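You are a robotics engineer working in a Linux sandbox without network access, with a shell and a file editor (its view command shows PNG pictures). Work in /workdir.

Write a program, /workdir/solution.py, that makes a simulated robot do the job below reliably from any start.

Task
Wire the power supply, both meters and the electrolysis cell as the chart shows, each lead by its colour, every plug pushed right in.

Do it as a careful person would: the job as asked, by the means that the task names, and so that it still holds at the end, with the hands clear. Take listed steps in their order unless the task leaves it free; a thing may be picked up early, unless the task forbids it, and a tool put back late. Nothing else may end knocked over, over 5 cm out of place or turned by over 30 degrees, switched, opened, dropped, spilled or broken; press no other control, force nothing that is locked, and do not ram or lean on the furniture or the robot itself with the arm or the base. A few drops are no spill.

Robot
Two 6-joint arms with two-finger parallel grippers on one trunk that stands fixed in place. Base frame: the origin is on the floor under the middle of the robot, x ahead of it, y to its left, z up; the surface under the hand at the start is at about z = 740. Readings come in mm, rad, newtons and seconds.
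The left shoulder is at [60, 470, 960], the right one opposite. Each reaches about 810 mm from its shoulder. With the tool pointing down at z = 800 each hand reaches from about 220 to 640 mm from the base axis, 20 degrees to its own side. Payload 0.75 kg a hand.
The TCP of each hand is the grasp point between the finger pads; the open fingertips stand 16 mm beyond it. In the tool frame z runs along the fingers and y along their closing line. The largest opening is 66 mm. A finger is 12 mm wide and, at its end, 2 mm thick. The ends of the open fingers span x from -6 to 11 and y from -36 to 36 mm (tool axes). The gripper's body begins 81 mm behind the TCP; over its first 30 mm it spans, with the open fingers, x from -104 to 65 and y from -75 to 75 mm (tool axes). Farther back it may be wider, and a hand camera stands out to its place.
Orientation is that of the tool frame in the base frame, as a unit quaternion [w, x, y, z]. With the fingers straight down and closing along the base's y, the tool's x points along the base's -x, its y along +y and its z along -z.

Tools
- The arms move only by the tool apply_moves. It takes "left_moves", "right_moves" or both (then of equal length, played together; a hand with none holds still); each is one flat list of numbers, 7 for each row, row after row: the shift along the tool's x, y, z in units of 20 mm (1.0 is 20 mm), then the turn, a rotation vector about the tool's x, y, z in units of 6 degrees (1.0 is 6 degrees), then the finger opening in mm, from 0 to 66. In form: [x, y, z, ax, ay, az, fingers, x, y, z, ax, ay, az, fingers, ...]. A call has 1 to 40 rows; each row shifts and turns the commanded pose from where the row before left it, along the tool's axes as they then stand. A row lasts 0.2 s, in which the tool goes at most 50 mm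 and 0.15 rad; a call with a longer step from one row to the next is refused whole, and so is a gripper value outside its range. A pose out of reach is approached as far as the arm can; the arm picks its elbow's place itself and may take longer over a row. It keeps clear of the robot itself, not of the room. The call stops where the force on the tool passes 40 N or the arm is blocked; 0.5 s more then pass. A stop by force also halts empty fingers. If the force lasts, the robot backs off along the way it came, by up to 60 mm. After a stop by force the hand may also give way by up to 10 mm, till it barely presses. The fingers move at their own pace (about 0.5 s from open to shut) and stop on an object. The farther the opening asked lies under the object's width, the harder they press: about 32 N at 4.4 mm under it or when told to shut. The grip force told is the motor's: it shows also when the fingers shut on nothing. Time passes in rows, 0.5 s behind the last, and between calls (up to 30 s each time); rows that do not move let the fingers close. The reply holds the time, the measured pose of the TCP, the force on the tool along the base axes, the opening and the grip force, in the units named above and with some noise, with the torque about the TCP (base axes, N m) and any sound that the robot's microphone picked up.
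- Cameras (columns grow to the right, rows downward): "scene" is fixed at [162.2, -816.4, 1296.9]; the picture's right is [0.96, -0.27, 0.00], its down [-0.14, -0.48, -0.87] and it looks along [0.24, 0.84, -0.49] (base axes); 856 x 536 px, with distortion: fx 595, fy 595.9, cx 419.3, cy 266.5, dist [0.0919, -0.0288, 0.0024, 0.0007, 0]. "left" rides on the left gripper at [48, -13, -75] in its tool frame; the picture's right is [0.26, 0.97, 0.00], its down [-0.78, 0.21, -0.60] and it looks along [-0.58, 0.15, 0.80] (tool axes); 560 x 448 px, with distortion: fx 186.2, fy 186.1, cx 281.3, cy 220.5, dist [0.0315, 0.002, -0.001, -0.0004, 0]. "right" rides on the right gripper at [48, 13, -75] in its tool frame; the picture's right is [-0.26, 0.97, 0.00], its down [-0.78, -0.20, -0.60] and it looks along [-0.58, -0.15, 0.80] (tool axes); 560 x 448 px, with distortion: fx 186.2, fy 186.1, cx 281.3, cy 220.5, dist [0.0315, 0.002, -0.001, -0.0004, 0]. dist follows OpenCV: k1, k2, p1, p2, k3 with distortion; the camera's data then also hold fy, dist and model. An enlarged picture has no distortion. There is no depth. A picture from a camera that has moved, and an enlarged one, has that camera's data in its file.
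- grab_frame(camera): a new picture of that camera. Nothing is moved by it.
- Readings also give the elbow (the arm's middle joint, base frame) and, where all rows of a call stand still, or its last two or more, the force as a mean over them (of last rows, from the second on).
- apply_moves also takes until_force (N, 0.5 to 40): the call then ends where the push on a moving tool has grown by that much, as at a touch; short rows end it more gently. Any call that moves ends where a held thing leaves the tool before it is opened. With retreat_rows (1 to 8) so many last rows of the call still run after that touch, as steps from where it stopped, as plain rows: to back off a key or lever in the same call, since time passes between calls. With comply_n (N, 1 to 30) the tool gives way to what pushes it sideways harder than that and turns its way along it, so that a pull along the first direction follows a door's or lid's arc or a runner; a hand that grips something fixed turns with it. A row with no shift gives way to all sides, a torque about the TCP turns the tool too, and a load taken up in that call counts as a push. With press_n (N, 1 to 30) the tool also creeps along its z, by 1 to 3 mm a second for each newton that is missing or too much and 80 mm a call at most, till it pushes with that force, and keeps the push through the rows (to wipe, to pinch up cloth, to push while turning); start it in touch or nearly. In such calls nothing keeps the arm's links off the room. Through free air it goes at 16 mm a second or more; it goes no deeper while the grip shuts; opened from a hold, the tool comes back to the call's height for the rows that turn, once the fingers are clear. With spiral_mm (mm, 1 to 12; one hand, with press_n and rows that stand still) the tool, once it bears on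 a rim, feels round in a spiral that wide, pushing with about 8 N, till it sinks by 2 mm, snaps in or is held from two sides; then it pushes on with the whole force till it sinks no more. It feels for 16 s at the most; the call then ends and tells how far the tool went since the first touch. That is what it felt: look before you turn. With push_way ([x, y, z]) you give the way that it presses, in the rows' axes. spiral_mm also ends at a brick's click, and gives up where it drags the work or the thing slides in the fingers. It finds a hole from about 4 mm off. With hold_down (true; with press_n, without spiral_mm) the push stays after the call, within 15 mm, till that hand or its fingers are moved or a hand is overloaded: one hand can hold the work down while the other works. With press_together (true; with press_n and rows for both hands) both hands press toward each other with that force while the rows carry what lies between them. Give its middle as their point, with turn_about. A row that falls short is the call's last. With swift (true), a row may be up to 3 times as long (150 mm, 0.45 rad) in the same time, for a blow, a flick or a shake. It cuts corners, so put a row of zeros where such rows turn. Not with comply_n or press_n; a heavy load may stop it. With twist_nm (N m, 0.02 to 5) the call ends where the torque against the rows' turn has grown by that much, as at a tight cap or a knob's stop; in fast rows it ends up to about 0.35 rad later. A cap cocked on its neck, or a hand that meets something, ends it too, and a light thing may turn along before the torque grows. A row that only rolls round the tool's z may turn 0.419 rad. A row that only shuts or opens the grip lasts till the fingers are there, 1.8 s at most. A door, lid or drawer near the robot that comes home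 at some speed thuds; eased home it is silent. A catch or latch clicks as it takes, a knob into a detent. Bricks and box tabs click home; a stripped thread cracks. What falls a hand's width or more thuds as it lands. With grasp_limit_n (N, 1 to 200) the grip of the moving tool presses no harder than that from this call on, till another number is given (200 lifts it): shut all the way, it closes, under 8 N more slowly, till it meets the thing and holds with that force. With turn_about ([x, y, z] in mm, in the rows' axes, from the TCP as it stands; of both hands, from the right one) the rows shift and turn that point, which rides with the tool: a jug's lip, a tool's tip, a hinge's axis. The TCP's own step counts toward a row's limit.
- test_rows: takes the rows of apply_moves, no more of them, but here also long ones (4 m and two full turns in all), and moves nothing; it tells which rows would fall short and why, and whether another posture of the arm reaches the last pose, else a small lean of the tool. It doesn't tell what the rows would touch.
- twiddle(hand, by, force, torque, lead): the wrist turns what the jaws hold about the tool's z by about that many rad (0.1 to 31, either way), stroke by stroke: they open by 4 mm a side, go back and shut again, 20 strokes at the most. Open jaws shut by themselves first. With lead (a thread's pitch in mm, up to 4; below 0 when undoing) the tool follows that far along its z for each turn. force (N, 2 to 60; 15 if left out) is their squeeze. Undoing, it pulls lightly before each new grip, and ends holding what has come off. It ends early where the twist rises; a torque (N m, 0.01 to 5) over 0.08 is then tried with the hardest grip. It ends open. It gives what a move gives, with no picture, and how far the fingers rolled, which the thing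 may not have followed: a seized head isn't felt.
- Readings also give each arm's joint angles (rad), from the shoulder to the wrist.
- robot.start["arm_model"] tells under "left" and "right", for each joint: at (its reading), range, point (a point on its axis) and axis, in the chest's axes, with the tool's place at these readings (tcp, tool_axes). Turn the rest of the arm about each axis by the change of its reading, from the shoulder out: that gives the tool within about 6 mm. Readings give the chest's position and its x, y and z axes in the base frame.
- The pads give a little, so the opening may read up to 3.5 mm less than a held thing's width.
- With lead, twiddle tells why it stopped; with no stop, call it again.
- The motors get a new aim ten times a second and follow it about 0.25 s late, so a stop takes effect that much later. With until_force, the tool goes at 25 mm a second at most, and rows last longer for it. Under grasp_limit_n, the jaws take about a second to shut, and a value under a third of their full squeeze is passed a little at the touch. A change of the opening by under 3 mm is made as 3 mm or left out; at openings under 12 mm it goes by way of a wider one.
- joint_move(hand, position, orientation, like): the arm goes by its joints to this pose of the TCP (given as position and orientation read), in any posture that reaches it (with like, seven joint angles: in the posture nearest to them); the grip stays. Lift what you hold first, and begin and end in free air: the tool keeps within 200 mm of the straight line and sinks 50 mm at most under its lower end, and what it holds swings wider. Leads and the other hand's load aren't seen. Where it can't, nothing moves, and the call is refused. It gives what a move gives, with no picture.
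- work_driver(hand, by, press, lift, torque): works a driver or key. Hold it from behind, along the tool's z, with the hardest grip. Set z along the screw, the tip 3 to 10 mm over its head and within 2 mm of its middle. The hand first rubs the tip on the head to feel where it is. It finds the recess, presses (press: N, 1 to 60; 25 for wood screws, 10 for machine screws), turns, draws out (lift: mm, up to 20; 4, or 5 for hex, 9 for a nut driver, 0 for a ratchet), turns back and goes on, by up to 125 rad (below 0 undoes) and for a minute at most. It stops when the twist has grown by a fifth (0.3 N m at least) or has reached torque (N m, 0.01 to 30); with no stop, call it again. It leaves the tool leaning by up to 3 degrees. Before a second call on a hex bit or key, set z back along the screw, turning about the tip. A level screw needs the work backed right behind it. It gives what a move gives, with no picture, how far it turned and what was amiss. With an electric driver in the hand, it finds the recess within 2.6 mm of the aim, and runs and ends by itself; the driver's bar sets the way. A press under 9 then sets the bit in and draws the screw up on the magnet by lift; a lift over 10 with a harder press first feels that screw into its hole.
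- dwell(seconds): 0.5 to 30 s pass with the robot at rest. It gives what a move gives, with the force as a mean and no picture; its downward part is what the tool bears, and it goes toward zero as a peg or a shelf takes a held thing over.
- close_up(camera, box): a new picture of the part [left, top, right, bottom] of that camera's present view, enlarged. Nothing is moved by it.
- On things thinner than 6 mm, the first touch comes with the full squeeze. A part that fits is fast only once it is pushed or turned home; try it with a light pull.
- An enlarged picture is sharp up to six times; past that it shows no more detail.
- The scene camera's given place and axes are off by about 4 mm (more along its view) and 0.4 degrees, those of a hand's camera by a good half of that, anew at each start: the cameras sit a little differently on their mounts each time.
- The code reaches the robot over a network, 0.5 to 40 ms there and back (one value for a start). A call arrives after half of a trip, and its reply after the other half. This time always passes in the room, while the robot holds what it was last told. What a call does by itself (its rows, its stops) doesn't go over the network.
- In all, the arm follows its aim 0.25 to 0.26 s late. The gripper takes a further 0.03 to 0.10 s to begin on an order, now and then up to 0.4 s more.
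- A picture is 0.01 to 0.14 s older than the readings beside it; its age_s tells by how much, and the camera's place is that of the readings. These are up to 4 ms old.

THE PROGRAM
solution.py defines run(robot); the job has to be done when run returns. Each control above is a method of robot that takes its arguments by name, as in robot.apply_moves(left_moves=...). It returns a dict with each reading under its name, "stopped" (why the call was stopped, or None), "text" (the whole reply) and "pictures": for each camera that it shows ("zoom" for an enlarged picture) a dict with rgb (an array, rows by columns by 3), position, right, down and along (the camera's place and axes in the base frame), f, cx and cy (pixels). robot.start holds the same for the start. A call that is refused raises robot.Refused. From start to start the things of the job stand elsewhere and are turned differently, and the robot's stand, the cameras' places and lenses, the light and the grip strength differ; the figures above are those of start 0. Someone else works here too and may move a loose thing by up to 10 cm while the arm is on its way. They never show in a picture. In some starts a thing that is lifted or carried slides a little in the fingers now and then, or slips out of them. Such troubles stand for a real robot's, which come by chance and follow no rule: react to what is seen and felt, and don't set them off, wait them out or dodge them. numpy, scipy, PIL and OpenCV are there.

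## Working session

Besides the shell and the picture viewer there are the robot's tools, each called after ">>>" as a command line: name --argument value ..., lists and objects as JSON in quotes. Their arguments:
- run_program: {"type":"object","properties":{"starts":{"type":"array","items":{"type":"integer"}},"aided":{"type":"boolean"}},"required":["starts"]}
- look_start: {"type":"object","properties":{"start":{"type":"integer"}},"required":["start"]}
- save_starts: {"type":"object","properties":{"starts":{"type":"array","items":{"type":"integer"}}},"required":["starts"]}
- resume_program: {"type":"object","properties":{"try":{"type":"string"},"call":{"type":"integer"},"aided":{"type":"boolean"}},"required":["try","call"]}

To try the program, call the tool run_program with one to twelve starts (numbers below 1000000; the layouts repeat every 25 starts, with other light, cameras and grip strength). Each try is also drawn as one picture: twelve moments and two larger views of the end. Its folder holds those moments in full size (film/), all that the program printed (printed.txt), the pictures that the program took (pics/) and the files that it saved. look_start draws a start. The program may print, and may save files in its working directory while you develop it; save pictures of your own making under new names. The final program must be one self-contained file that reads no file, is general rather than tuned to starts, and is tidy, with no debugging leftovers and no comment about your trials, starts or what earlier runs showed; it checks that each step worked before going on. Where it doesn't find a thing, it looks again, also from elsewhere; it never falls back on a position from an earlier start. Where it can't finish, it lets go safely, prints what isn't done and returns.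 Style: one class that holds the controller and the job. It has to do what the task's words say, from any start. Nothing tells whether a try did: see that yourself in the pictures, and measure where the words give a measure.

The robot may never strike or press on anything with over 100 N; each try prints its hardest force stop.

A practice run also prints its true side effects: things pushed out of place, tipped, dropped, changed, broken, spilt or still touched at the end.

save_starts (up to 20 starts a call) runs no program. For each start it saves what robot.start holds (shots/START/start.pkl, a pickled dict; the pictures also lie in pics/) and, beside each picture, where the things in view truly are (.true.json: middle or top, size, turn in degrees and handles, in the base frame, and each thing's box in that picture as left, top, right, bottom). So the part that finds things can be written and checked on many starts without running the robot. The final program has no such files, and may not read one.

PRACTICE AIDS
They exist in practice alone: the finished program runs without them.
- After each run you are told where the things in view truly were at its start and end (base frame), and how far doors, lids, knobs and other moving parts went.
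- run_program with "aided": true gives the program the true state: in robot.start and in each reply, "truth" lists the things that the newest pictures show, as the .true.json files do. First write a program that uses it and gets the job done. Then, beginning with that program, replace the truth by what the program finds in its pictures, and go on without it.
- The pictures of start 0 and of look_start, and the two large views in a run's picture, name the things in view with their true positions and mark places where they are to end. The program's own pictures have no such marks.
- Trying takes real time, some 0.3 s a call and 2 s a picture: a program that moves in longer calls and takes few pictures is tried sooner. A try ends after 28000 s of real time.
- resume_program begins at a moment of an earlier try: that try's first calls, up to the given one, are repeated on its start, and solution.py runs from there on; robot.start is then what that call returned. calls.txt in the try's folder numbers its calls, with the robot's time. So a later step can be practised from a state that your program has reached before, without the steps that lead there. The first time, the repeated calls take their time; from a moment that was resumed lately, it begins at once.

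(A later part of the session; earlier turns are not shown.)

```bash
cd /workdir && sed -n 420,880p sol.py
```

```text
    """The plugs seen from several places; sightings that agree back each other."""
    return distinct([(0.5 * quality + 0.5 * sum(backing for backing, other in sightings
                                                if coincide(plug, other) and plug[1] @ other[1] > 0.9), plug)
                     for quality, plug in sightings])


def lead_between(plugs, length):
    """Points 4 mm apart on a lead as it is likely to lie between its two plugs."""
    t = np.linspace(0, 1, 41)[:, None]
    bulge = 3 * (length / 300) ** 2                      # a long cord lies in a squarer loop
    weights = np.hstack([(1 - t) ** 3, bulge * t * (1 - t) ** 2, bulge * t ** 2 * (1 - t), t ** 3])
    for reach in np.arange(10, length, 8):
        corners = [plugs[end][0] - (TIP + back) * plugs[end][1]
                   for end, back in ((0, 0), (0, reach), (1, reach), (1, 0))]
        cord = weights @ corners / weights.sum(1, keepdims=True)
        if np.linalg.norm(np.diff(cord, axis=0), axis=1).sum() > length:
            break
    line = np.vstack([plugs[0][0] + TIP * plugs[0][1], cord, plugs[1][0] + TIP * plugs[1][1]])
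    run = np.r_[0, np.cumsum(np.linalg.norm(np.diff(line, axis=0), axis=1))]
    return np.array([np.interp(np.arange(0, run[-1], 4), run, column) for column in line.T]).T


def cover(plug, points):
    """About how many mm of the lead through these points run over a plug that lies on the table."""
    along, aside, _ = ((points - plug[0]) @ axes_along(plug[1]).T).T
    return 4 * np.sum(np.exp(-(aside / 16) ** 2 - ((along + 5) / 30) ** 4))


class Wiring:
    """Controls the two arms and does the job."""

    def __init__(self, robot):
        self.robot, self.reading = robot, robot.start
        # The filter's state: (x, y, heading) of each device's face, then each hand's error.
        self.slots = {name: slice(3 * index, 3 * index + 3) for index, name in enumerate(DEVICES)}
        self.state = np.zeros(30)
        self.doubt = np.diag(np.r_[np.zeros(12), HAND_DOUBT, HAND_DOUBT] ** 2)
        self.located = set()
        self.arms = [self.make_arm("left", 1, slice(12, 21)), self.make_arm("right", -1, slice(21, 30))]
        self.loose = {colour: [] for colour in CHART}
        self.ghosts = {colour: [] for colour in CHART}   # where a closer look showed no plug
        self.fresh = set()                   # the leads seen since anything was last handled
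        self.setbacks = Counter()            # failed tries in a row at each socket's plug
        self.relays = Counter()              # how often each socket's plug has been laid aside
        self.plugged = set()                 # the sockets that have their plugs
        self.home = set()                    # the sockets whose plugs are right in
        self.snapped = False

    # ---------------------------------------------------------------- arms

    def make_arm(self, name, side, slot):
        start = self.robot.start
        model, camera = start["arm_model"][name], start["pictures"][name]
        chest, turn = np.array(start["chest position"]), np.array(start["chest axes"])
        home = np.array(model["at"])[JOINTS]
        position, axes = self.read_pose(name)
        arm = Record(
            name=name, side=side, slot=slot, home=home, joints=home, grip=WIDE, travelled=0.0,
            limits=np.array(model["range"])[JOINTS], axes=unit(np.array(model["axis"])[JOINTS] @ turn),
            points=chest + np.array(model["point"])[JOINTS] @ turn, tool=(position, axes),
            command=(position, axes), slack=SLACK.copy(), bias=np.zeros(3), way=np.zeros(6),
            held=None, taken=None, parked=False, pad=PAD, holds=[])
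        arm.camera = self.mounted(arm, camera)
        return arm

    def read_pose(self, name):
        real, *vector = unit(np.array(self.reading[name + "_orientation"]))
        size = np.linalg.norm(vector)
        return (np.array(self.reading[name + "_position"], float),
                rotation(np.array(vector) / size * 2 * np.arctan2(size, real)))

    def pose(self, arm):
        return corrected(*forward(arm, arm.joints), self.state[arm.slot])

    def joints_for(self, arm, pose, seed=None):
        return inverse(arm, pose, arm.home if seed is None else seed, self.state[arm.slot])

    def strain(self, arm, *poses):
        """How awkward the poses are for the arm; infinite where it can't take one of them."""
        worst = 0.0
        for pose in poses:
            joints = self.joints_for(arm, pose)
            if joints is None or self.collides(pose):
                return np.inf
            room = np.minimum(joints - arm.limits[:, 0], arm.limits[:, 1] - joints).min()
            if room < 0.06 or joints[2] < 0.33 or joints[4] < 0.14 or abs(joints[3]) > 1.8:
                return np.inf
            worst = max(worst, 3 * (0.4 - joints[4]), 2 * (0.7 - joints[2]), 4 * (0.2 - room))
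        return worst

    def collides(self, pose, margin=4.0):
        points = pose[0] + HAND_POINTS @ pose[1].T
        for name in self.located:
            origin, axes = self.face(name)
            behind, left, height = ((points - origin) @ axes.T).T
            for front, back, half, top in DEVICES[name].solids:
                if np.any((behind > front - margin) & (behind < back + margin)
                          & (np.abs(left) < half + margin) & (height < top + margin)):
                    return True
        return False

    def play(self, arm, commands, **options):
        """Sends the arm through the commanded poses. Tells whether it ran to the end."""
        rows, last = [], arm.command
        for command in commands:
            for pose in poses_between(last, command, 48, 0.14):
                rows.append((pose, [*(last[1].T @ (pose[0] - last[0]) / 20),
                                    *(np.degrees(turn_of(last[1].T @ pose[1])) / 6), arm.grip]))
                last = pose
        arm.parked = False
        for first in range(0, len(rows), 40):
            batch = rows[first:first + 40]
            before = self.read_pose(arm.name)
            numbers = [float(number) for _, row in batch for number in row]
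            self.reading = self.robot.apply_moves(**{arm.name + "_moves": numbers}, **options)
            self.snapped |= "snap" in self.reading["text"]
            now = self.read_pose(arm.name)
            read = np.array(self.reading[arm.name + "_joint angles"])[JOINTS]
            joints = inverse(arm, now, read)
            arm.joints = read if joints is None else joints
            arm.travelled += (np.linalg.norm(now[0] - before[0])
                              + 200 * np.linalg.norm(turn_of(now[1] @ before[1].T)))
            if self.reading["stopped"] or "out of reach" in self.reading["text"]:
                arm.command = now
                return False
            arm.command = batch[-1][0]
        return True

    @staticmethod
    def aim(arm, joints, way):
        """The command that holds joints there which have been turning that way."""
        position, axes, _ = forward(arm, joints + way * arm.slack - SAG)
        return position + arm.bias, axes

    def move(self, arm, *goals, step=35.0, free=True, **options):
        """Takes the hand to the goals in straight lines, leading each joint by its friction."""
        joints, start, commands = arm.joints, self.pose(arm), []
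        for goal in goals:
            for pose in poses_between(start, goal, step, 0.11):
                before, joints = joints, self.joints_for(arm, pose, joints)
                if joints is None:
                    raise Trouble(f"the {arm.name} arm can't get there")
                arm.way = np.sign(joints - before) * (np.abs(joints - before) > 5e-4)
                if not commands:
                    commands.append(self.aim(arm, before, arm.way))
                commands.append(self.aim(arm, joints, arm.way))
            start = goal
        if not self.play(arm, commands + commands[-1:] * 3, **options):
            raise Trouble(f"the {arm.name} arm was stopped")
        if free:
            arm.bias += 0.4 * np.clip(start[0] - self.pose(arm)[0], -8, 8)
            arm.slack[:3] += 0.12 * np.clip(arm.way * (joints - arm.joints), -0.01, 0.01)[:3]
            arm.slack = np.clip(arm.slack, 0.4 * SLACK, 2.5 * SLACK)

    def nudge(self, arm, shift):
        """Shifts the command a little, and across the slack of any joint that has to turn back."""
        jacobian = forward(arm, arm.joints)[2]
        turns = np.linalg.lstsq(jacobian, np.r_[shift, 0, 0, 0], rcond=None)[0]
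        way = np.where(np.abs(turns) > 1e-3, np.sign(turns), arm.way)
        across = jacobian[:3, :3] @ (0.7 * (way - arm.way) * arm.slack)[:3]
        arm.way = way
        if not self.play(arm, [(arm.command[0] + shift + across, arm.command[1])]):
            raise Trouble(f"the {arm.name} arm was stopped")

    def slide(self, arm, point, target, direction, step, give):
        """Leads a point of the hand in small steps along a line to the target.

        Gives 0 when it is there, or by how much it has been held up once that exceeds give.
        """
        def way_left():
            position, axes = self.pose(arm)
            return target - position - axes @ point

        behind = 0.0
        while behind < give:
            left = way_left() @ direction
            if left < 1:
                return 0.0
            aside = 0.7 * (way_left() - left * direction)
            ahead = min(step, left + 0.5)
            self.nudge(arm, ahead * direction + aside / max(1, np.linalg.norm(aside) / (0.6 * ahead)))
            behind = max(0.0, behind + 0.85 * ahead - (left - way_left() @ direction))
        return behind

    def travel(self, arm, goal, near=30.0):
        """Takes the hand to a pose by a way above the leads and in front of the devices."""
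        for other in self.arms:
            if other is not arm and not other.parked:
                self.park(other)
        self.move(arm, *self.detour(self.pose(arm), goal, near), goal)

    def detour(self, start, goal, near=30.0):
        low, high = sorted((start[0][1], goal[0][1]))
        faces = [self.face(name)[0] for name in self.located]
        front = min([x for x, y, _ in faces if low - 140 < y < high + 140], default=np.inf) - 75
        ways = [[(np.array([min(x, front), y, max(z, TABLE + height)]), axes)
                 for (x, y, z), axes in (start, goal)] for height in (85, 140, 190)]
        if np.linalg.norm((goal[0] - start[0])[:2]) < near:
            ways.insert(0, [start])
        for way in ways:
            if not any(self.collides(pose, 0) for leg in zip(way, way[1:] + [goal])
                       for pose in poses_between(*leg, 20, 0.15)):
                return [pose for pose in way if pose is not start]
        raise Trouble("a device is in the hand's way")

    def park(self, arm):
        goal = np.array([300, 380 * arm.side, TABLE + 240]), hand_axes(10)
        self.move(arm, *self.detour(self.pose(arm), goal), goal, step=45)
        arm.parked = True

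    def set_grip(self, arm, opening, **options):
        arm.grip = opening
        self.play(arm, [arm.command] * 3, **options)

    def width(self, arm):
        return self.reading[arm.name + "_gripper_width"]

    # ---------------------------------------------------------------- seeing

    def mounted(self, arm, picture):
        """A picture's camera in the tool's axes."""
        position, axes = self.read_pose(arm.name)
        frame = np.array([picture[key] for key in ("right", "down", "along")]).T
        return Record(position=axes.T @ (picture["position"] - position),
                      axes=rotation(turn_of(axes.T @ frame)),
                      focus=np.array([picture["f"], picture.get("fy", picture["f"])]),
                      centre=np.array([picture["cx"], picture["cy"]]), size=picture["rgb"].shape[1::-1])

    @staticmethod
    def placed(camera, pose):
        view = Record(**vars(camera))
        view.position, view.axes = pose[0] + pose[1] @ camera.position, pose[1] @ camera.axes
        view.mount = camera
        return view

    def photo(self, arm, box):
        picture = self.robot.close_up(camera=arm.name, box=[int(edge) for edge in box])["pictures"]["zoom"]
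        camera = self.mounted(arm, picture)
        camera.rgb = cv2.GaussianBlur(picture["rgb"].astype(np.float32), (0, 0), 0.9)
        camera.log = np.log(camera.rgb + 10)
        return self.placed(camera, self.pose(arm))

    def look_at(self, arm, points, margin):
        """An enlarged picture that shows the points and a margin round them."""
        view = self.placed(arm.camera, self.pose(arm))
        corners = np.array(points)[:, None] + margin * np.vstack([np.eye(3), -np.eye(3)])
        pixels, size = project(view, corners.reshape(-1, 3)), np.array(view.size)
        half = size / 2 * np.clip((np.ptp(pixels, axis=0) / size).max(), 1 / 6, 0.8)
        middle = np.clip((pixels.min(0) + pixels.max(0)) / 2, half, size - half)
        return self.photo(arm, np.r_[middle - half, middle + half])

    # ---------------------------------------------------------------- devices

    def face(self, name, state=None):
        """The foot of a device's face, and its axes: inward, left, up."""
        x, y, heading = (self.state if state is None else state)[self.slots[name]]
        return np.array([x, y, TABLE]), axes_along(level(heading))

    def socket(self, socket, state=None):
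        origin, axes = self.face(socket[0], state)
        offset = DEVICES[socket[0]].sockets[socket[1]][0]
        return origin + offset * axes[1] + (SOCKET_Z - TABLE) * UP, axes[0]

    def plug_at(self, socket, depth):
        """A plug on a socket's axis with its pin that deep in."""
        mouth, inward = self.socket(socket)
        return mouth + (depth - TIP) * inward, inward

    def loosen(self, name, *spread):
        slot = self.slots[name]
        self.doubt[slot, slot] += np.diag(np.square(spread))

    def absorb(self, arm, discs):
        """Updates the devices' places and the hand's error by the discs seen from this pose."""
        fading = np.ones(30)
        fading[arm.slot] = np.exp(-(arm.travelled + 15) / 400 * (HAND_DRIFT / HAND_DOUBT) ** 2)
        arm.travelled = 0.0
        self.doubt *= np.outer(fading, fading)
        self.doubt[arm.slot, arm.slot] += np.diag((1 - fading[arm.slot] ** 2) * HAND_DOUBT ** 2)
        reading, sights = forward(arm, arm.joints), []
        for socket, disc in discs.items():
            sight = (disc.place - disc.view.position) @ disc.view.axes
            distance, ray = np.linalg.norm(sight), unit(sight)
            spread = np.array([0.012 / disc.share, 0.0012, 0.0012]) * distance
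            across = unit(np.cross(ray, [0, 1, 0]))
            sights.append((socket, disc.view.mount, sight,
                           np.array([ray, across, np.cross(ray, across)]) / spread[:, None]))

        def misses(state):
            position, axes = corrected(*reading, state[arm.slot])
            return np.concatenate([
                weight @ (((self.socket(socket, state)[0] - position) @ axes - mount.position)
                          @ mount.axes - sight) for socket, mount, sight, weight in sights])

        state = self.state
        for round_ in range(5):
            miss = misses(state)
            slope = np.array([misses(state + step) - miss for step in np.eye(30) * 1e-5]).T / 1e-5
            noise = np.diag(1 + (miss / 3) ** 2 * (round_ > 1))
            gain = self.doubt @ slope.T @ np.linalg.inv(slope @ self.doubt @ slope.T + noise)
            state = self.state + gain @ (slope @ (state - self.state) - miss)
        self.state = state
        self.doubt -= gain @ slope @ self.doubt
        self.doubt = (self.doubt + self.doubt.T) / 2

    def survey_from(self, arm, y, heading, depth):
        self.travel(arm, (np.array([depth - 205, y, TABLE + 185]), hand_axes(38, heading)))
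        width, height = arm.camera.size
        discs = []
        for left in (0, width / 4, width / 2):
            view = self.photo(arm, [left, 0, left + width / 2, height / 2 + 20])
            origin = np.array([depth, y, SOCKET_Z])
            for disc in find_discs(view, origin, np.array([0, 1.0, 0]), (380, 60),
                                   (7.5, 8.4, 9.5, 10.7, 12), 0.55 if self.plugged else 0.7):
                if all(np.linalg.norm(disc.centre - other.centre) > DISC for other in discs):
                    discs.append(disc)
        named = name_discs(discs)
        for name in {name for name, _ in named}:
            middle = np.mean([disc.place for socket, disc in named.items() if socket[0] == name], 0)
            slot = self.slots[name]
            if name not in self.located or np.linalg.norm(middle[:2] - self.state[slot][:2]) > 25:
                self.state[slot] = middle[0], middle[1], 0
                self.doubt[slot] = self.doubt[:, slot] = 0
                self.loosen(name, 100, 100, 0.15)
                self.located.add(name)
        if named:
            self.absorb(arm, named)
        return {name for name, _ in named}

    def front(self):
        """How far ahead the row of devices stands."""
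        return np.median([self.face(name)[0][0] for name in self.located] or [520])

    def survey(self):
        """Finds the devices, and with them what each hand's readings are off by."""
        for arm in self.arms:
            for y, heading in ((230, 0.25), (120, -0.25), (10, 0.1)):
                self.survey_from(arm, y * arm.side, heading * arm.side, self.front())
        for name, y in zip(DEVICES, (300, 110, -70, -270)):
            if name not in self.located:
                self.locate(name, y)

    def locate(self, name, near):
        """Looks for a device from one place after another."""
        for back, aside in product((0, 50, -40), (0, 80, -80, 160, -160)):
            y = np.clip(near + aside, -420, 420)
            arm = self.arms[int(y < 0)]
            if name in self.survey_from(arm, y, -0.2 * arm.side, self.front() - back):
                return
        raise Trouble(f"the {name} isn't to be seen")

    def sight_sockets(self, arm, sockets, reach, share, least=1):
        """Looks at sockets of one device where they are expected. Tells whether it saw enough."""
        view = self.look_at(arm, [self.socket(socket)[0] for socket in sockets], reach + 14)
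        side, seen = self.face(sockets[0][0])[1][1], {}
        radii = (8.8, DISC, 10.2) if reach > 10 else (DISC,)
        for socket in sockets:
            mouth = self.socket(socket)[0]
            discs = [disc for disc in find_discs(view, mouth, side, (reach, reach), radii, share)
                     if disc.red == DEVICES[socket[0]].sockets[socket[1]][1]
                     and np.linalg.norm(disc.place - disc.centre) < reach + 6]
            if discs:
                seen[socket] = max(discs, key=lambda disc: disc.share)
        if len(seen) >= least:
            self.absorb(arm, seen)
        return len(seen) >= least

    def sight_device(self, arm, socket):
        """Looks from above at a socket and its neighbours, to learn just how their device stands."""
        name, index = socket
        sockets = [(name, other) for other in range(len(DEVICES[name].sockets)) if abs(other - index) < 2]
        for attempt in range(3):
            mouth, inward = self.socket(socket)
            middle = (mouth + self.socket((name, index ^ 1))[0]) / 2
            poses = []
            for tilt, turn in product((30, 22), (0, -0.35, -0.7)):
                axes = hand_axes(tilt, heading_of(inward) + turn * arm.side)
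                poses.append((middle - axes @ ([48, 0, -75] + 205 * unit(np.array([-0.3, 0, 1]))), axes))
            self.travel(arm, min(poses, key=lambda pose: min(self.strain(arm, pose), 9) // 0.5))
            if self.sight_sockets(arm, sockets, 16, 0.35, least=2):
                return
            self.loosen(name, 30, 30, 0.15)
            self.locate(name, mouth[1] + 40 * attempt * arm.side)
        raise Trouble(f"the sockets of the {name} aren't to be seen")

    # ---------------------------------------------------------------- loose plugs

    def hidden(self, view):
        """The pixels that show the fingers, a device or a plug that is in."""
        mask = np.zeros(view.size[::-1], np.uint8)
        solids = []
        for name in self.located:
            origin, axes = self.face(name)
            solids += [origin + np.array(list(product((front - 2, back), (-half - 3, half + 3), (0, top)))) @ axes
                       for front, back, half, top in DEVICES[name].solids]
        for socket in self.plugged:
            middle, inward = self.plug_at(socket, PIN)
            solids.append(middle + PLUG_SURFACE * [1, 1.3, 1.3] @ axes_along(inward))
        for solid in solids:
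            if ((solid - view.position) @ view.axes[:, 2]).min() > 10:
                cv2.fillConvexPoly(mask, cv2.convexHull(project(view, solid).astype(np.int32)), 1)
        rows, columns = np.indices(mask.shape)
        rays = np.dstack([(np.dstack([columns, rows]) - view.centre) / view.focus,
                          np.ones(mask.shape)]) @ view.mount.axes.T
        return (mask > 0) | (rays[..., 0] < -0.45 * rays[..., 2])

    def overview(self, x, y, colour):
        """Looks down on the table round a place. Gives the sightings of plugs of that colour."""
        arm = self.arms[int(y < 0)]
        self.travel(arm, (np.array([x - 80, y, TABLE + 230]), hand_axes(15)))
        view = self.look_at(arm, [[x + dx, y + dy, PLUG_Z] for dx, dy in product((-110, 110), (-150, 150))], 10)
        low, high = np.clip([[x - 130, y - 170], [x + 130, y + 170]], *WORKSPACE)
        return [(quality * 0.3 ** sum(np.linalg.norm(plug[0] - ghost) < 20 for ghost in self.ghosts[colour]), plug)
                for quality, plug in find_plugs(view, colour, low, high, self.hidden(view), 0.38)]

    def unwired(self, colour):
        return [socket for socket in CHART[colour] if socket not in self.plugged]

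    def search(self, colour):
        """Looks for as many loose plugs of a colour as there are open sockets for them."""
        mouths = [self.socket(socket)[0] for socket in self.unwired(colour)]
        likely = [plug[0][1] for plug in self.loose[colour]] or [mouth[1] for mouth in mouths]
        if np.ptp(likely) < 180:
            likely = [np.mean(likely)]
        others = sorted(range(-400, 501, 150), key=lambda y: min(abs(y - near) for near in likely))
        sightings, self.loose[colour] = [], []
        for back, y in [*product([105], likely + others), *product([170], others)]:
            sightings += self.overview(self.front() - back, y, colour)
            best = pooled(sightings)[:len(mouths)]
            if sum(quality > SURE for quality, _ in best) == len(mouths):
                break
        if not best:
            raise Trouble(f"no loose {colour} plug is to be seen")
        self.loose[colour] = [plug for quality, plug in best if quality > min(SURE, 0.3 * best[0][0])]
        self.fresh.add(colour)

    def replace(self, colour, plug, plugs):
        self.loose[colour] = [other for other in self.loose[colour] if other is not plug] + plugs

    def sight_loose(self, arm, colour, plug, tilt, sign=1):
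        """Looks closely at a plug from above its grasp. Gives it, and whether a cord lies along it."""
        arm.grip = OPEN
        for _ in range(4):
            above = self.grasp_pose(self.faced(plug, sign), tilt, arm.pad, back=12, above=38)
            self.travel(arm, above)
            corners = np.array(list(product((-52, 32), (-35, 35), [0])))
            view = self.look_at(arm, plug[0] + corners @ axes_along(plug[1]), 3)
            found = find_plugs(view, colour, plug[0] - 50, plug[0] + 50, self.hidden(view), 0.45, plug[1])
            if not found:
                self.fresh.discard(colour)
                self.ghosts[colour].append(plug[0])
                raise Trouble(f"the {colour} plug isn't where it was")
            before, plug = plug, min((other for _, other in found),
                                     key=lambda other: np.linalg.norm(other[0] - plug[0]))
            self.replace(colour, before, [plug])
            if not np.isfinite(self.strain(arm, self.grasp_pose(self.faced(plug, sign), tilt))):
                raise Trouble(f"the {colour} plug can't be taken as planned")
            if np.linalg.norm(plug[0] - before[0]) < 12 and plug[1] @ before[1] > 0.98:
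                break
        return plug, overlain(view, colour, plug) > 1.05
```

```bash
cd /workdir && sed -n 880,1330p sol.py
```

```text
    # ---------------------------------------------------------------- planning

    @staticmethod
    def faced(plug, sign):
        """A plug as a hand takes it that faces its way (sign 1) or the other way (sign -1)."""
        return plug[0] + HANDLE * (1 - sign) * plug[1], plug[1] * sign

    @staticmethod
    def grasp_pose(plug, tilt, pad=PAD, back=0.0, above=0.0):
        axes = hand_axes(tilt, heading_of(plug[1]))
        return plug[0] + (HANDLE - back) * plug[1] + above * UP - axes @ pad, axes

    @staticmethod
    def carrying(held, plug, roll=0.0):
        """The hand's pose that brings a plug, held so in the tool's axes, to the given place."""
        left = unit(np.array([0, 1, 0]) - held[1][1] * held[1])
        in_hand = np.array([held[1], left, np.cross(held[1], left)])
        axes = rotation(-plug[1] * np.radians(roll)) @ axes_along(plug[1]).T @ in_hand
        return plug[0] - axes @ held[0], axes

    @staticmethod
    def held_at(tilt):
        direction = hand_axes(tilt)[0]
        return PAD - HANDLE * direction, direction

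    def plan_roll(self, arm, tilt, socket):
        """The cost and the roll about the plug with which the arm reaches a socket best."""
        held, options = self.held_at(tilt), []
        for roll in np.array([0, 10, 20, 30, 40]) * arm.side:
            poses = [self.carrying(held, self.plug_at(socket, depth), roll) for depth in (-40, PIN)]
            beyond = self.joints_for(arm, self.carrying(held, self.plug_at(socket, PIN + 18), roll))
            if beyond is not None and beyond[2] > 0.3 and beyond[1] < arm.limits[1, 1] - 0.04:
                options.append((self.strain(arm, *poses) + abs(roll) / 40, roll))
                if options[-1][0] <= (abs(roll) + 10) / 40:
                    break
        return min(options, default=(np.inf, 0))

    def grasp_strain(self, arm, plug, tilt):
        return self.strain(arm, *(self.grasp_pose(plug, tilt, PAD, back, above)
                                  for back, above in ((0, 0), (12, 38), (28, 10))))

    def plan(self, plug, socket):
        """The arm, tilt and roll that serve to take a plug and to push it in, or None."""
        options = []
        for arm, tilt in product(self.arms, TILTS):
            cost = self.grasp_strain(arm, plug, tilt) + abs(tilt - 27) / 40
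            if np.isfinite(cost):
                further, roll = self.plan_roll(arm, tilt, socket)
                if np.isfinite(further):
                    options.append((cost + further, arm, tilt, roll))
        return min(options, key=lambda option: option[0])[1:] if options else None

    def pairs(self):
        """The loose plug that is meant for each open socket, so that no lead gets twisted."""
        pairs = {}
        for colour, plugs in self.loose.items():
            sockets = self.unwired(colour)
            if len(plugs) == 1:
                sockets.sort(key=lambda socket: np.linalg.norm(self.socket(socket)[0] - plugs[0][0]))
            pairs.update(zip(sockets, sorted(plugs, key=lambda plug: -plug[0][1])))
        return pairs

    def ends(self, colour, waiting):
        """A lead's two plugs when all but the waiting ones are in their sockets."""
        return [waiting.get(socket) or self.plug_at(socket, PIN) for socket in CHART[colour]]

    def in_way(self, socket, colour, waiting):
        """The points of a lead that could lie over the plug for a socket."""
        points = lead_between(self.ends(colour, waiting), CORD_LENGTHS[colour])
        if socket in CHART[colour]:
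            return points[:-45] if CHART[colour].index(socket) else points[45:]
        return points

    def next_socket(self):
        """The first socket of the order that covers loose plugs least and drags them least."""
        pairs = self.pairs()

        def waiting(left):
            return {socket: pairs[socket] for socket in left}

        @lru_cache(None)
        def covered(socket, colour, left):
            return cover(pairs[socket], self.in_way(socket, colour, waiting(left))) ** 2 / 30

        @lru_cache(None)
        def span(colour, left):
            return np.linalg.norm(np.subtract(*(plug[0] for plug in self.ends(colour, waiting(left)))))

        @lru_cache(None)
        def cost_from(socket, left):
            own, rest = COLOURS[socket], left - {socket}
            lying = {colour: left.intersection(CHART[colour]) for colour in CHART}
            cost = sum(covered(socket, colour, lying[colour]) * (0.3 if len(lying[colour]) == 2 else 1)
                       for colour in CHART)
            if len(lying[own]) == 2:
                cost += 0.15 * abs(span(own, lying[own] - {socket}) - span(own, lying[own]) - 30)
                cost += sum(covered(other, own, lying[own]) for other in left - lying[own])
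            return cost + min((cost_from(other, rest) for other in rest), default=0)

        return min(pairs, default=None, key=lambda socket: (self.setbacks[socket] // 4,
                                                            cost_from(socket, frozenset(pairs))))

    def plan_relay(self, plug, socket):
        """An arm, tilt and sign for taking a plug, and a clear place from which it can be wired."""
        mouth = self.socket(socket)[0]
        now, later = (np.vstack([self.in_way(socket, colour, waiting) for colour in CHART])
                      for waiting in (self.pairs(), {}))
        asides = np.r_[np.arange(-90, 91, 15), np.linspace(0, mouth[1] - plug[0][1], 7)]
        spots = [np.array([mouth[0] - back, plug[0][1] + aside, PLUG_Z])
                 for back, aside in product((80, 105, 130, 160), asides) if abs(aside) >= 30]
        spots.sort(key=lambda spot: cover((spot, level(0)), now) + 0.6 * cover((spot, level(0)), later)
                   + 0.15 * np.linalg.norm(spot - plug[0]) + 0.05 * abs(spot - mouth)[1])
        heading = heading_of(plug[1])
        ahead = level(heading - np.clip(heading, -1.6, 1.6))
        arms = sorted(self.arms, key=lambda arm: -arm.side * plug[0][1])
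        for spot in spots:
            for sign, tilt, arm in product((1, -1), (25, 12, 0), arms):
                if all(np.isfinite(self.grasp_strain(arm, self.faced(end, sign), tilt))
                       for end in (plug, (spot, ahead))):
                    if all(self.plan((spot + [0, aside, 0], level(0)), socket) for aside in (-15, 15)):
                        return arm, tilt, sign, (spot, ahead)
                    break
        raise Trouble("a plug lies where no hand can take it")

    # ---------------------------------------------------------------- handling

    def take(self, arm, colour, plug, tilt, sign=1, forward=0.0):
        """Picks a plug up from the table, that much nearer to its pin than usual."""
        def pose(back=0.0, above=0.0):
            return self.grasp_pose(self.faced(plug, sign), tilt, arm.pad, back - forward * sign, above)

        def lower(above, give):
            position, axes = pose(above=above)
            return self.slide(arm, arm.pad, position + axes @ arm.pad, -UP, 3.0, give)

        self.fresh.clear()
        # The fingers come down nearly shut, so that they part any cords that hang over the plug.
        unsure = 0.0 if arm.holds else 5.0
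        arm.grip = AJAR
        self.move(arm, pose(back=4, above=32), pose(above=18 + unsure), step=6)
        for opening in (NARROW + unsure + 3 * (colour == "black"), OPEN + 6):
            self.set_grip(arm, opening)
            pressed = lower(4 + unsure, 8) or lower(-10, 2.6)
            if (self.pose(arm)[0] - pose()[0])[2] < 6 + unsure:
                break
            self.move(arm, pose(above=20 + unsure), step=4, free=False)
        else:
            raise Trouble(f"something is in the fingers' way at the {colour} plug")
        self.play(arm, [(arm.command[0] + pressed * UP, arm.command[1])])
        self.grip_plug(arm)
        position, axes = self.pose(arm)
        direction = axes.T @ level(heading_of(np.cross(axes[:, 1], UP))) * sign
        arm.held, arm.taken = (arm.pad - (HANDLE + forward) * direction, direction), (position, axes)
        self.move(arm, *[(position + above * UP - back * plug[1], axes)
                         for back, above in ((0, 6), (25, 10), (32, 28))], step=10)
        if self.sight_held(arm, colour):
            middle, direction = arm.held
            arm.holds.append(middle + (PAD - middle) @ direction * direction)
            arm.pad = PAD + np.clip(np.median(arm.holds, 0) - PAD, -6, 6)

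    def grip_plug(self, arm):
        self.set_grip(arm, SHUT, grasp_limit_n=15)
        self.set_grip(arm, SHUT, grasp_limit_n=200)
        if not 8.5 < self.width(arm) < 12.5:
            raise Trouble("the fingers didn't close on the plug alone")

    def check_held(self, arm):
        if self.width(arm) < 7:
            raise Trouble("the plug slipped out of the fingers")

    def sight_held(self, arm, colour):
        """Measures how the plug sits in the fingers. Gives how far it is from what was thought."""
        self.check_held(arm)
        position, axes = self.pose(arm)
        plug = position + axes @ arm.held[0], axes @ arm.held[1]
        view = self.look_at(arm, [plug[0] - 27 * plug[1], plug[0] + 20 * plug[1]], 10)
        near = np.sign(arm.camera.position[1])

        def visible(points):
            return (points[:, 0] < -17) | ((points[:, 0] > 3) & (points[:, 1] * near < 2))

        start = best_start(view, colour, plug, np.arange(-8, 8.1, 1), np.arange(-3, 3.1, 0.75), [0])[1]
        plug, share = fit_plug(view, colour, plug, np.array([3, 2, 2, 0.015, 0.03]), start, visible)
        if share < 0.4:
            return 0.0
        middle = plug[0] + NEARER * (view.position - plug[0])
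        before, arm.held = arm.held, (axes.T @ (middle - position), axes.T @ plug[1])
        return np.linalg.norm(arm.held[0] - before[0]) + 80 * np.linalg.norm(arm.held[1] - before[1])

    def lay_down(self, arm, pose):
        self.travel(arm, (pose[0] + 24 * UP, pose[1]), near=110)
        self.move(arm, (pose[0] + UP, pose[1]), step=8, free=False)
        self.let_go(arm)

    def let_go(self, arm):
        self.set_grip(arm, OPEN)
        arm.held = None
        position, axes = self.pose(arm)
        self.move(arm, (position - 20 * axes[:, 2], axes), (position - 45 * axes[:, 2], axes), step=12)

    def tip(self, arm, socket):
        """Where the held plug's tip is by the readings: into the socket, to its left, above it."""
        position, axes = self.pose(arm)
        mouth, inward = self.socket(socket)
        return axes_along(inward) @ (position + axes @ (arm.held[0] + TIP * arm.held[1]) - mouth)

    def depth(self, arm, socket):
        return self.tip(arm, socket)[0]

    def enter(self, arm, colour, socket, roll):
        """Brings the held plug to a socket and leads its pin into the mouth."""
        def pose(depth, aside=0.0, above=0.0):
            middle, inward = self.plug_at(socket, depth)
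            return self.carrying(arm.held, (middle + [0, aside, above] @ axes_along(inward), inward), roll)

        def advance(depth, step, give):
            mouth, inward = self.socket(socket)
            self.slide(arm, arm.held[0] + TIP * arm.held[1], mouth + depth * inward, inward, step, give)

        if self.collides(pose(PIN), 0):
            raise Trouble(f"the {colour} plug is held so that the hand would touch the {socket[0]}")
        self.travel(arm, pose(-36, -3 * arm.side, 25))
        self.move(arm, pose(-34, -3 * arm.side), pose(-26, -3 * arm.side), step=8)
        self.check_held(arm)
        if not self.sight_sockets(arm, [socket], 10, 0.2):
            raise Trouble(f"the socket of the {socket[0]} isn't where it was")
        for _ in range(6):
            self.move(arm, pose(-26), pose(-15), step=4)
            if self.sight_held(arm, colour) > 3.5:
                continue
            self.sight_sockets(arm, [socket], 5, 0.2)
            advance(-5, 2.5, 8)
            self.sight_sockets(arm, [socket], 3, 0.2)
            advance(5.5, 2.0, 4.5)
            self.check_held(arm)
            self.loosen(socket[0], 3, 0.5, 0.005)
            self.sight_sockets(arm, [socket], 6, 0.2)
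            if self.depth(arm, socket) > 2.5 and np.linalg.norm(self.tip(arm, socket)[1:]) < 5:
                return
            self.move(arm, pose(-10), step=4, free=False)
        raise Trouble(f"the {colour} plug didn't find its socket")

    def push(self, arm, socket):
        """Pushes the held plug along its socket, harder and harder, till it snaps in.

        The joints are springs, so a force is made by commanding each beyond its place. The plug
        is rocked so that it can't jam. A device that gives way comes to lie square to its rail.
        """
        mouth, inward = self.socket(socket)
        heading, tip = heading_of(inward), arm.held[0] + TIP * arm.held[1]
        axes = self.pose(arm)[1]
        axes = rotation(np.cross(axes @ arm.held[1], inward)) @ axes
        _, line, height = self.tip(arm, socket) - 0.6 * UP
        force, lift, twist, self.snapped = 6.0, 0.0, 0.0, False
        for stroke in range(20):
            position, now = self.pose(arm)
            depth, aside, _ = self.tip(arm, socket)
            point = np.r_[(position + now @ tip)[:2], mouth[2] + height]
            squared = max((depth - 13) / 150, (aside - line) / PIVOT * np.sign(heading))
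            turn = -np.sign(heading) * np.clip(squared, 0, abs(heading))
            stray = aside - line - np.clip(aside - line, *sorted((0, PIVOT * heading)))
            goal = rotation(UP * turn) @ axes
            if stroke:
                lift = np.clip(lift + 0.8 * (point - goal @ tip - position)[2], -6, 6)
                twist = np.clip(twist + 0.6 * turn_of(goal @ now.T)[2], -0.06, 0.06)
            goal = rotation(UP * twist) @ goal
            joints = self.joints_for(arm, (point + 2 * inward + lift * UP - goal @ tip, goal), arm.joints)
            if joints is None:
                break
            jacobian = forward(arm, joints)[2]
            way = np.sign(np.linalg.lstsq(jacobian, np.r_[inward, 0, 0, 0], rcond=None)[0])
            rock = (force - 6) * np.array([0, 0.16 * (-1) ** stroke, 0.28])
            loads = (np.outer([0.7, 1, 1, 1, 0.6], [force, -np.clip(0.5 * stray, -3, 3), 0])
                     + np.outer([0, 1, -1, 0, 0], rock))
            self.play(arm, [
                self.aim(arm, joints + jacobian.T @ np.r_[load, np.cross(goal @ tip, load)] / STIFFNESS, way)
                for load in loads @ axes_along(level(heading + turn))])
            if self.depth(arm, socket) < depth + 2:
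                force += 2.5
            if self.snapped or force > 27 or self.depth(arm, socket) > 38 or self.width(arm) < 7:
                break
        self.play(arm, [self.aim(arm, arm.joints, 0)] * 2)
        self.loosen(socket[0], 10, 5, 0.06)
        mouth_shift = max(0.0, self.depth(arm, socket) - (19 if self.snapped else 13))
        self.state[self.slots[socket[0]]][:2] += mouth_shift * inward[:2]

    def sight_plugged(self, arm, colour, socket):
        """Looks how deep a plug is in its socket."""
        self.sight_device(arm, socket)
        home = self.plug_at(socket, PIN)
        view = self.look_at(arm, [home[0]], 36)

        def visible(points):
            return points[:, 0] < (-4 if colour == "black" else TIP)

        contrast, start = best_start(view, colour, home, np.arange(-14, 2.1, 1), np.arange(-2, 2.1, 1), [0], visible)
        plug, share = fit_plug(view, colour, home, np.array([8, 1, 0.3, 0.03, 0.01]), start, visible)
        if share < 0.4 or contrast < 0.1:
            return None
        return PIN + (plug[0] - home[0]) @ home[1]

    def retake(self, arm, socket, depth):
        """Takes hold of a plug that is part of the way in."""
        (cost, roll), tilt = min(((self.plan_roll(arm, tilt, socket), tilt) for tilt in TILTS),
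                                 key=lambda option: option[0][0] + abs(option[1] - 27) / 40)
        if not np.isfinite(cost):
            raise Trouble("the socket is out of this arm's reach")
        plug = self.plug_at(socket, depth)
        position, axes = self.carrying(self.held_at(tilt), plug, roll)
        position = position - axes @ (arm.pad - PAD)
        arm.grip = OPEN
        self.travel(arm, (position - 45 * axes[:, 2], axes))
        self.move(arm, (position - 14 * axes[:, 2], axes), step=8)
        self.sight_sockets(arm, [socket], 5, 0.2)
        shift = self.plug_at(socket, depth)[0] - plug[0]
        self.slide(arm, np.zeros(3), position + shift, axes[:, 2], 3.0, 6)
        self.grip_plug(arm)
        position, axes = self.pose(arm)
        return axes.T @ (plug[0] + shift - position), axes.T @ plug[1]

    def seat(self, arm, colour, socket):
        """Sees to it that a plug which is in its socket gets right home."""
        deep = 0
        for _ in range(7):
            depth = self.sight_plugged(arm, colour, socket)
            if depth is None:
                self.plugged.discard(socket)
                self.home.discard(socket)
                self.loose[colour].append(self.plug_at(socket, -20))
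                self.fresh.clear()
                raise Trouble(f"the {colour} plug is out of its socket")
            deep += depth > PIN - 0.8
            if depth > PIN - 2 and (socket in self.home or deep > 2):
                self.home.add(socket)
                return
            self.home.discard(socket)
            arm.held = self.retake(arm, socket, depth)
            self.push_and_let_go(arm, socket)
        raise Trouble(f"the {colour} plug doesn't go home")

    def push_and_let_go(self, arm, socket):
        self.push(arm, socket)
        if self.snapped:
            self.home.add(socket)
        self.let_go(arm)

    # ---------------------------------------------------------------- the job

    def relay(self, plug, socket):
        """Lays the plug for a socket down at a better place."""
        colour = COLOURS[socket]
        self.setbacks[socket] += 1
        arm, tilt, sign, spot = self.plan_relay(plug, socket)
        seen, _ = self.sight_loose(arm, colour, plug, tilt, sign)
        self.take(arm, colour, seen, tilt, sign, (0, 0, 7, -6)[self.setbacks[socket] % 4])
        self.lay_down(arm, self.grasp_pose(self.faced(spot, sign), tilt, arm.pad))
        self.replace(colour, seen, [spot])
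        self.setbacks[socket] = 0
        self.relays[socket] += 1
        self.search(colour)

    def wire(self, plug, socket):
        """Takes a plug and pushes it into its socket, unless it first has to be laid elsewhere."""
        colour, way = COLOURS[socket], self.plan(plug, socket)
        if way is None or self.setbacks[socket] % 4:
            return self.relay(plug, socket)
        arm, tilt, roll = way
        self.sight_device(arm, socket)
        seen, entangled = self.sight_loose(arm, colour, plug, tilt)
        if entangled and self.relays[socket] < 3:
            return self.relay(seen, socket)
        self.setbacks[socket] += 1
        self.take(arm, colour, seen, tilt)
        self.enter(arm, colour, socket, roll)
        self.replace(colour, seen, [])
        self.plugged.add(socket)
        self.setbacks[socket] = 0
        self.push_and_let_go(arm, socket)
        self.seat(arm, colour, socket)
        if self.unwired(colour):
            self.search(colour)

    def wire_next(self):
        """Wires the plug whose turn it is; but first clears away any that its cord would cover."""
        socket = self.next_socket()
        if COLOURS[socket] not in self.fresh:
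            return self.search(COLOURS[socket])
        mouth, inward = self.socket(socket)
        lane = mouth - np.outer(np.arange(0, 120, 4), inward)
        pairs = self.pairs()
        for other, plug in pairs.items():
            if other != socket and self.relays[other] + self.setbacks[other] < 2 and cover(plug, lane) > 33:
                return self.relay(plug, other)
        self.wire(pairs[socket], socket)

    def arm_for(self, socket):
        return min(self.arms, key=lambda arm: min(
            self.plan_roll(arm, tilt, socket)[0] for tilt in TILTS) - 1e-3 * arm.side * self.socket(socket)[0][1])

    def inspect(self, socket):
        self.seat(self.arm_for(socket), COLOURS[socket], socket)

    def put_back(self, arm):
        """Lays a plug that the hand still holds where it was taken from, and opens the fingers."""
        if arm.held is not None and self.width(arm) > 7:
            position, axes = self.pose(arm)
            self.move(arm, (position - 25 * axes @ arm.held[1] + 2 * UP, axes), step=6, free=False)
            self.lay_down(arm, arm.taken)
        elif arm.grip < OPEN:
            self.let_go(arm)

    def attempt(self, step, *arguments):
        """Does a step; if that fails, frees the hands."""
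        try:
            step(*arguments)
        except (Trouble, self.robot.Refused) as trouble:
            print(f"A step failed: {trouble}.")
            for arm in self.arms:
                for remedy in (self.put_back, self.let_go):
                    try:
                        remedy(arm)
                        break
                    except Trouble:
                        pass

    def run(self):
        self.attempt(self.survey)
        for _ in range(3 if len(self.located) == len(DEVICES) else 0):
            for colour in filter(self.unwired, CHART):
                self.attempt(self.search, colour)
            for _ in range(70):
                if self.pairs():
                    self.attempt(self.wire_next)
            for socket in sorted(self.plugged, key=lambda socket: self.socket(socket)[0][1]):
                self.attempt(self.inspect, socket)
            if len(self.home) == 2 * len(CHART):
                break
        for arm in self.arms:
            self.attempt(self.park, arm)
        for colour, sockets in CHART.items():
            for name, index in sockets:
                if (name, index) not in self.home:
                    print(f"Not done: the {colour} lead isn't home in socket {index + 1} of the {name}.")


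def run(robot):
    Wiring(robot).run()
```

```bash
cd /workdir && cat dev/wrap.py; cat dev/lg.sh; cat dev/mk.sh; cat dev/t17.py
```

```text
# ======== dev logging ========
import pickle as _pk, time as _tm, sys as _sys, traceback as _tb
np.set_printoptions(precision=1, suppress=True, linewidth=220)
_MAXT=8; _LOG=[]; _OUT=[None]; _TRUTH={}; _W=[None]
def _P(*a):
    if _OUT[0] is None: _OUT[0]=open('log.txt','w')
    print(*a,file=_OUT[0],flush=True)
class _Rec:
    def __init__(s,r): s._r=r; s.start=r.start; s.Refused=getattr(r,'Refused',Exception); s.n=0; _LOG.append(('start',{},_strip(r.start)))
    def __getattr__(s,name):
        def f(**k):
            o=getattr(s._r,name)(**k); s.n+=1; _LOG.append((name,k,_strip(o))); _TRUTH['now']=o.get('truth') or []
            for t in _TRUTH['now']:
                if 'plug' not in t['name']: _TRUTH[t['name']]=t
            if o.get('stopped'): _P('   STOPPED',s.n,o['stopped'][:75])
            if name=='apply_moves':
                x=[l for l in o['text'].split('\n') if not l.startswith(('left_','right_','chest','clock','left joints','right joints','stops so far','stopped in','truth')) and l.strip()]
                if x: _P('   TEXT',s.n,x)
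            return o
        return f
def _strip(o): return {k:({c:{a:b for a,b in p.items() if a!='rgb'} for c,p in v.items()} if k=='pictures' else v) for k,v in o.items()}
def _pl(p): return f"{p[0]} h{np.degrees(heading_of(p[1])):.1f} p{np.degrees(np.arcsin(p[1][2])):.1f}"
def _tp(colour,near):
    T=[t for t in _TRUTH.get('now',[]) if t['name']==colour+' plug']
    if not T: return ''
    t=min(T,key=lambda t:np.linalg.norm(np.array(t['centre'])-near)); return f"true {t['centre']} h{(t['yaw']+270)%360-180:.0f} p{t['tilt']-90}"
def _held(w,arm):
    p,R=w.pose(arm); return p+R@arm.held[0],R@arm.held[1]
def _tip(w,arm,so):
    m,a=_held(w,arm); s,i=w.socket(so); return axes_along(i)@(m+TIP*a-s)
def _wrap(name,after=None,before=None):
    f=getattr(Wiring,name)
    def g(w,*a,**k):
        b=before(w,*a,**k) if before else None
        try: r=f(w,*a,**k)
        except Trouble as e:
            if name in('wire_next','inspect'): 
                _P(f'[{w.robot.n}] TROUBLE',e); _TRUTH['n']=_TRUTH.get('n',0)+1
                if _TRUTH['n']>=_MAXT: raise RuntimeError('too many troubles')
            raise
        t=after(w,r,b,*a,**k) if after else None
        if t: _P(f"[{w.robot.n} {w.reading['clock']:.0f}s] {name}",t)
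        return r
    setattr(Wiring,name,g)
def _dev(w): return ' '.join(f"{n[:3]} {w.state[s][0]:.1f},{w.state[s][1]:.1f},{np.degrees(w.state[s][2]):.1f}" for n,s in w.slots.items())
def _tdev(n):
    t=_TRUTH.get({'supply':'power supply','cell':'electrolysis cell'}.get(n,n))
    if not t: return ''
    h=np.radians(t['yaw']+90); return f"true {np.array(t['centre'][:2])-60*level(h)[:2]} {t['yaw']+90:.0f}"
def _err(w,arm): return f"t{w.state[arm.slot][:3]} w{np.degrees(forward(arm,arm.joints)[2][3:]@w.state[arm.slot][3:])}"
_wrap('survey_from',lambda w,r,b,arm,*a:f"{arm.name} {_dev(w)} {_err(w,arm)}")
_wrap('search',lambda w,r,b,c:f"{c} calls {w.robot.n-b} "+' | '.join(_pl(p)+' '+_tp(c,p[0]) for p in w.loose[c]),lambda w,c:w.robot.n)
_wrap('sight_loose',lambda w,r,b,arm,c,p,*a:f"{c} {_pl(r[0])} {_tp(c,r[0][0])} {'OVERLAIN' if r[1] else ''}")
_wrap('plan_relay',lambda w,r,b,p,so:f"{so} {r[0].name} tilt {r[1]} sign {r[2]} from {_pl(p)} to {_pl(r[3])}")
_wrap('take',lambda w,r,b,arm,c,p,tilt,*a:f"{arm.name} {c} tilt {tilt} width {w.width(arm)} grip {w.reading[arm.name+'_finger_force']}")
_wrap('set_grip',lambda w,r,b,arm,o,**k:f"{k} pad {w.pose(arm)[0]+w.pose(arm)[1]@PAD} F {w.reading[arm.name+'_ft_force']} w {w.width(arm)} {w.reading[arm.name+'_finger_force']}" if o==0 else None)
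_wrap('sight_held',lambda w,r,b,arm,c:f"{_pl(_held(w,arm))} {_tp(c,_held(w,arm)[0])} change {arm.held[0]-b[0]} {np.degrees(np.cross(b[1],arm.held[1]))} pad {arm.pad}",lambda w,arm,c:arm.held)
_wrap('absorb',lambda w,r,b,arm,d:_TRUTH.update(seen=[(s[0][:3],s[1],round(float(x.share),2)) for s,x in d.items()]))
_wrap('sight_sockets',lambda w,r,b,arm,so,*a,**k:f"{_TRUTH['seen'] if r else 'NONE '+str(so)} moved {w.state[w.slots[so[0][0]]]*[1,1,57.3]-b[0]} hand {w.state[arm.slot][:3]-b[1]} now {w.state[w.slots[so[0][0]]]*[1,1,57.3]} {_tdev(so[0][0])}",lambda w,arm,so,*a,**k:(w.state[w.slots[so[0][0]]]*[1,1,57.3],w.state[arm.slot][:3].copy()))
_wrap('enter',lambda w,r,b,arm,c,so,ro:f"{c} {so} roll {ro} tip {_tip(w,arm,so)}",lambda w,arm,c,so,ro:_TRUTH.update(so=so,c=c))
_wrap('retake',lambda w,r,b,arm,so,d:_TRUTH.update(so=so,c=COLOURS[so]) or f"{arm.name} {so}")
_wrap('push',lambda w,r,b,arm,so:f"{so} calls {w.robot.n-b} snapped {w.snapped}",lambda w,*a:w.robot.n)
_wrap('locate',lambda w,r,b,n,y:f"{n} {_dev(w)}")
_wrap('inspect')
_wrap('sight_plugged',lambda w,r,b,arm,c,so:f"{c} {so} depth {r and round(r,1)} {_tp(c,w.socket(so)[0])}")
def _play(w,r,b,arm,*a,**k):
    if arm.held is not None and 'so' in _TRUTH and np.linalg.norm(_tip(w,arm,_TRUTH['so']))<30:
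        return f"tip {_tip(w,arm,_TRUTH['so'])} h{np.degrees(heading_of(_held(w,arm)[1])):.1f} F {w.reading[arm.name+'_ft_force']} w {w.width(arm)} {_tp(_TRUTH['c'],_held(w,arm)[0])} {_tdev(_TRUTH['so'][0])}"
_SNAP={}
def _snap(w,arm,box):
    import copy; fr=[(f.f_code.co_name,{k:v for k,v in f.f_locals.items() if k in('colour','socket','sockets','reach','share','plug','x','y','depth')}) for f,_ in _tb.walk_stack(_sys._getframe(2)) if f.f_code.co_name in('sight_sockets','sight_held','sight_loose','overview','sight_plugged','survey_from')][:1]
    _SNAP[w.robot.n+1]=(arm.name,fr,_pk.dumps({k:v for k,v in w.__dict__.items() if k not in('robot','reading')}),_strip(w.reading))
_wrap('photo',None,_snap)
_wrap('play',_play)
def _snap2(w,*a):
    _SNAP[('w',w.robot.n)]=(None,a,_pk.dumps({k:v for k,v in w.__dict__.items() if k not in('robot','reading')}),_strip(w.reading))
_wrap('wire_next',None,_snap2)
_RESUME=None; _EXP=None
def run(robot):
    r=_Rec(robot); t=_tm.time()
    try:
        if _RESUME:
            import glob as _g
            sn=_pk.load(open(_g.glob(f'/workdir/runs/{_RESUME[0]}*')[0]+'/snap.pkl','rb'))[_RESUME[1]]
            w=Wiring.__new__(Wiring); w.__dict__.update(_pk.loads(sn[2])); w.robot=r; w.reading=sn[3]; r.n=_RESUME[1] if isinstance(_RESUME[1],int) else _RESUME[1][1]
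            Wiring.survey=lambda w:None
        else: w=Wiring(r)
        (_EXP or Wiring.run)(w); _P('END',len(w.home),'calls',r.n,'real',round(_tm.time()-t))
    except Exception: _P(_tb.format_exc()[-1500:]); print('CRASH')
    finally: _pk.dump(_LOG,open('log.pkl','wb')); _pk.dump(_SNAP,open('snap.pkl','wb'))
# short log of runs: dev/lg.sh RUN [pattern]
for d in /workdir/runs/$1*; do echo "== $(basename $d)"; grep -E "${2:-TROUBLE|STOPPED|Error|END|locate|relay|retake|NONE|False|None}" $d/log.txt | cut -c1-${3:-150}; done
cd /workdir; cat sol.py dev/wrap.py $1 > solution.py; python3 -m py_compile solution.py
# table of pushes
import sys,re,glob
for f in sorted(sum([glob.glob(f'/workdir/runs/{r}*/log.txt') for r in sys.argv[1].split(',')],[])):
    rows=[]; arm='?'; ent=None; n=0
    L=open(f).read().split('\n')
    for i,l in enumerate(L):
        m=re.search(r'\] (take|retake) (\w+)',l)
        if m: arm=m[2][0]; kind=m[1]
        if re.search(r'\] (enter|retake) ',l): ent=i
        m=re.search(r"\[(\d+) .*push \('(\w+)', (\d)\) calls (\d+) snapped (\w+)",l)
        if m and kind=='take':
            P=[x for x in L[ent-4:i] if ' play tip' in x and 'true' in x]
            def g(x):
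                a=re.search(r'tip \[(.*?)\] h(\S+) F.*?true \[(.*?)\] h(\S+) p(\S+)( true \[(.*?)\] (\S+))?',x)
                return a and (a[1].split(),a[4],a[5],a[7] and a[7].split(),a[8])
            a,b=g(P[0]),g(P[-1]); d=next((x for x in L[i:] if 'sight_plugged' in x),'depth ?').split('depth ')[1].split()[0]
            if not a or not b or not a[3]: continue
            if len(sys.argv)>2 or m[5]=='False': print(f.split('/')[-2][9:],m[1],arm,m[2][:4],m[3],'n',m[4],m[5][0],'d',d,'| dev yaw',a[4],'->',b[4],'slid %.0f,%.0f'%(float(b[3][0])-float(a[3][0]),float(b[3][1])-float(a[3][1])),'| plug h',a[1],'->',b[1],'p',b[2],'tip',' '.join(b[0]))
```

```bash
cd /workdir && sh dev/lg.sh 021 'TROUBLE|END|Error' 110; python3 dev/t17.py 021
```

```text
== 021_start10
[602] TROUBLE a plug lies where no hand can take it
[602] TROUBLE a plug lies where no hand can take it
[602] TROUBLE a plug lies where no hand can take it
[602] TROUBLE a plug lies where no hand can take it
[709] TROUBLE a plug lies where no hand can take it
[709] TROUBLE a plug lies where no hand can take it
[709] TROUBLE a plug lies where no hand can take it
[709] TROUBLE a plug lies where no hand can take it
    (_EXP or Wiring.run)(w); _P('END',len(w.home),'calls',r.n,'real',round(_tm.time()-t))
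    if _TRUTH['n']>=_MAXT: raise RuntimeError('too many troubles')
RuntimeError: too many troubles
== 021_start11
END 10 calls 724 real 817
== 021_start19
[392] TROUBLE the green plug didn't find its socket
END 10 calls 858 real 965
== 021_start23
[609] TROUBLE the black plug didn't find its socket
[739] TROUBLE the black plug didn't find its socket
[846] TROUBLE the black plug didn't find its socket
[996] TROUBLE the blue plug is out of its socket
[1117] TROUBLE the blue plug didn't find its socket
END 10 calls 1295 real 1432
== 021_start3
[204] TROUBLE the blue plug didn't find its socket
[462] TROUBLE the yellow plug didn't find its socket
[617] TROUBLE the yellow plug didn't find its socket
[767] TROUBLE the yellow plug didn't find its socket
[922] TROUBLE the green plug didn't find its socket
[929] TROUBLE a plug lies where no hand can take it
[929] TROUBLE a plug lies where no hand can take it
[929] TROUBLE a plug lies where no hand can take it
    (_EXP or Wiring.run)(w); _P('END',len(w.home),'calls',r.n,'real',round(_tm.time()-t))
    if _TRUTH['n']>=_MAXT: raise RuntimeError('too many troubles')
RuntimeError: too many troubles
== 021_start7
END 0 calls 94 real 116
10 681 l amme 1 n 11 F d 11.4 | dev yaw 0 -> 0 slid 0,0 | plug h -1 -> -1 p 3 tip 12.7 -0.4 -1.1
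11 97 r cell 3 n 13 F d 8.8 | dev yaw -3 -> 1 slid 6,-4 | plug h -3 -> 0 p 4 tip 19.2 -2.1 -1.
11 303 l cell 0 n 11 F d 10.6 | dev yaw 0 -> 0 slid 0,0 | plug h 1 -> 1 p 3 tip 11.2 -0.6 -1.8
19 207 l supp 1 n 13 F d 10.9 | dev yaw 5 -> 6 slid 7,-1 | plug h 4 -> 3 p 1 tip 19.8 -2.2 -0.9
19 492 l cell 0 n 11 F d 8.9 | dev yaw 0 -> 0 slid 0,0 | plug h 0 -> 0 p 3 tip 8.7 -0.3 -0.9
19 626 r cell 1 n 11 F d 8.5 | dev yaw 0 -> 0 slid 0,0 | plug h 1 -> 1 p 4 tip 9.4 0.6 -1.6
23 985 r volt 1 n 12 F d None | dev yaw 0 -> 0 slid 2,0 | plug h -5 -> -8 p 25 tip 18.3 -2.8 -0.5
```

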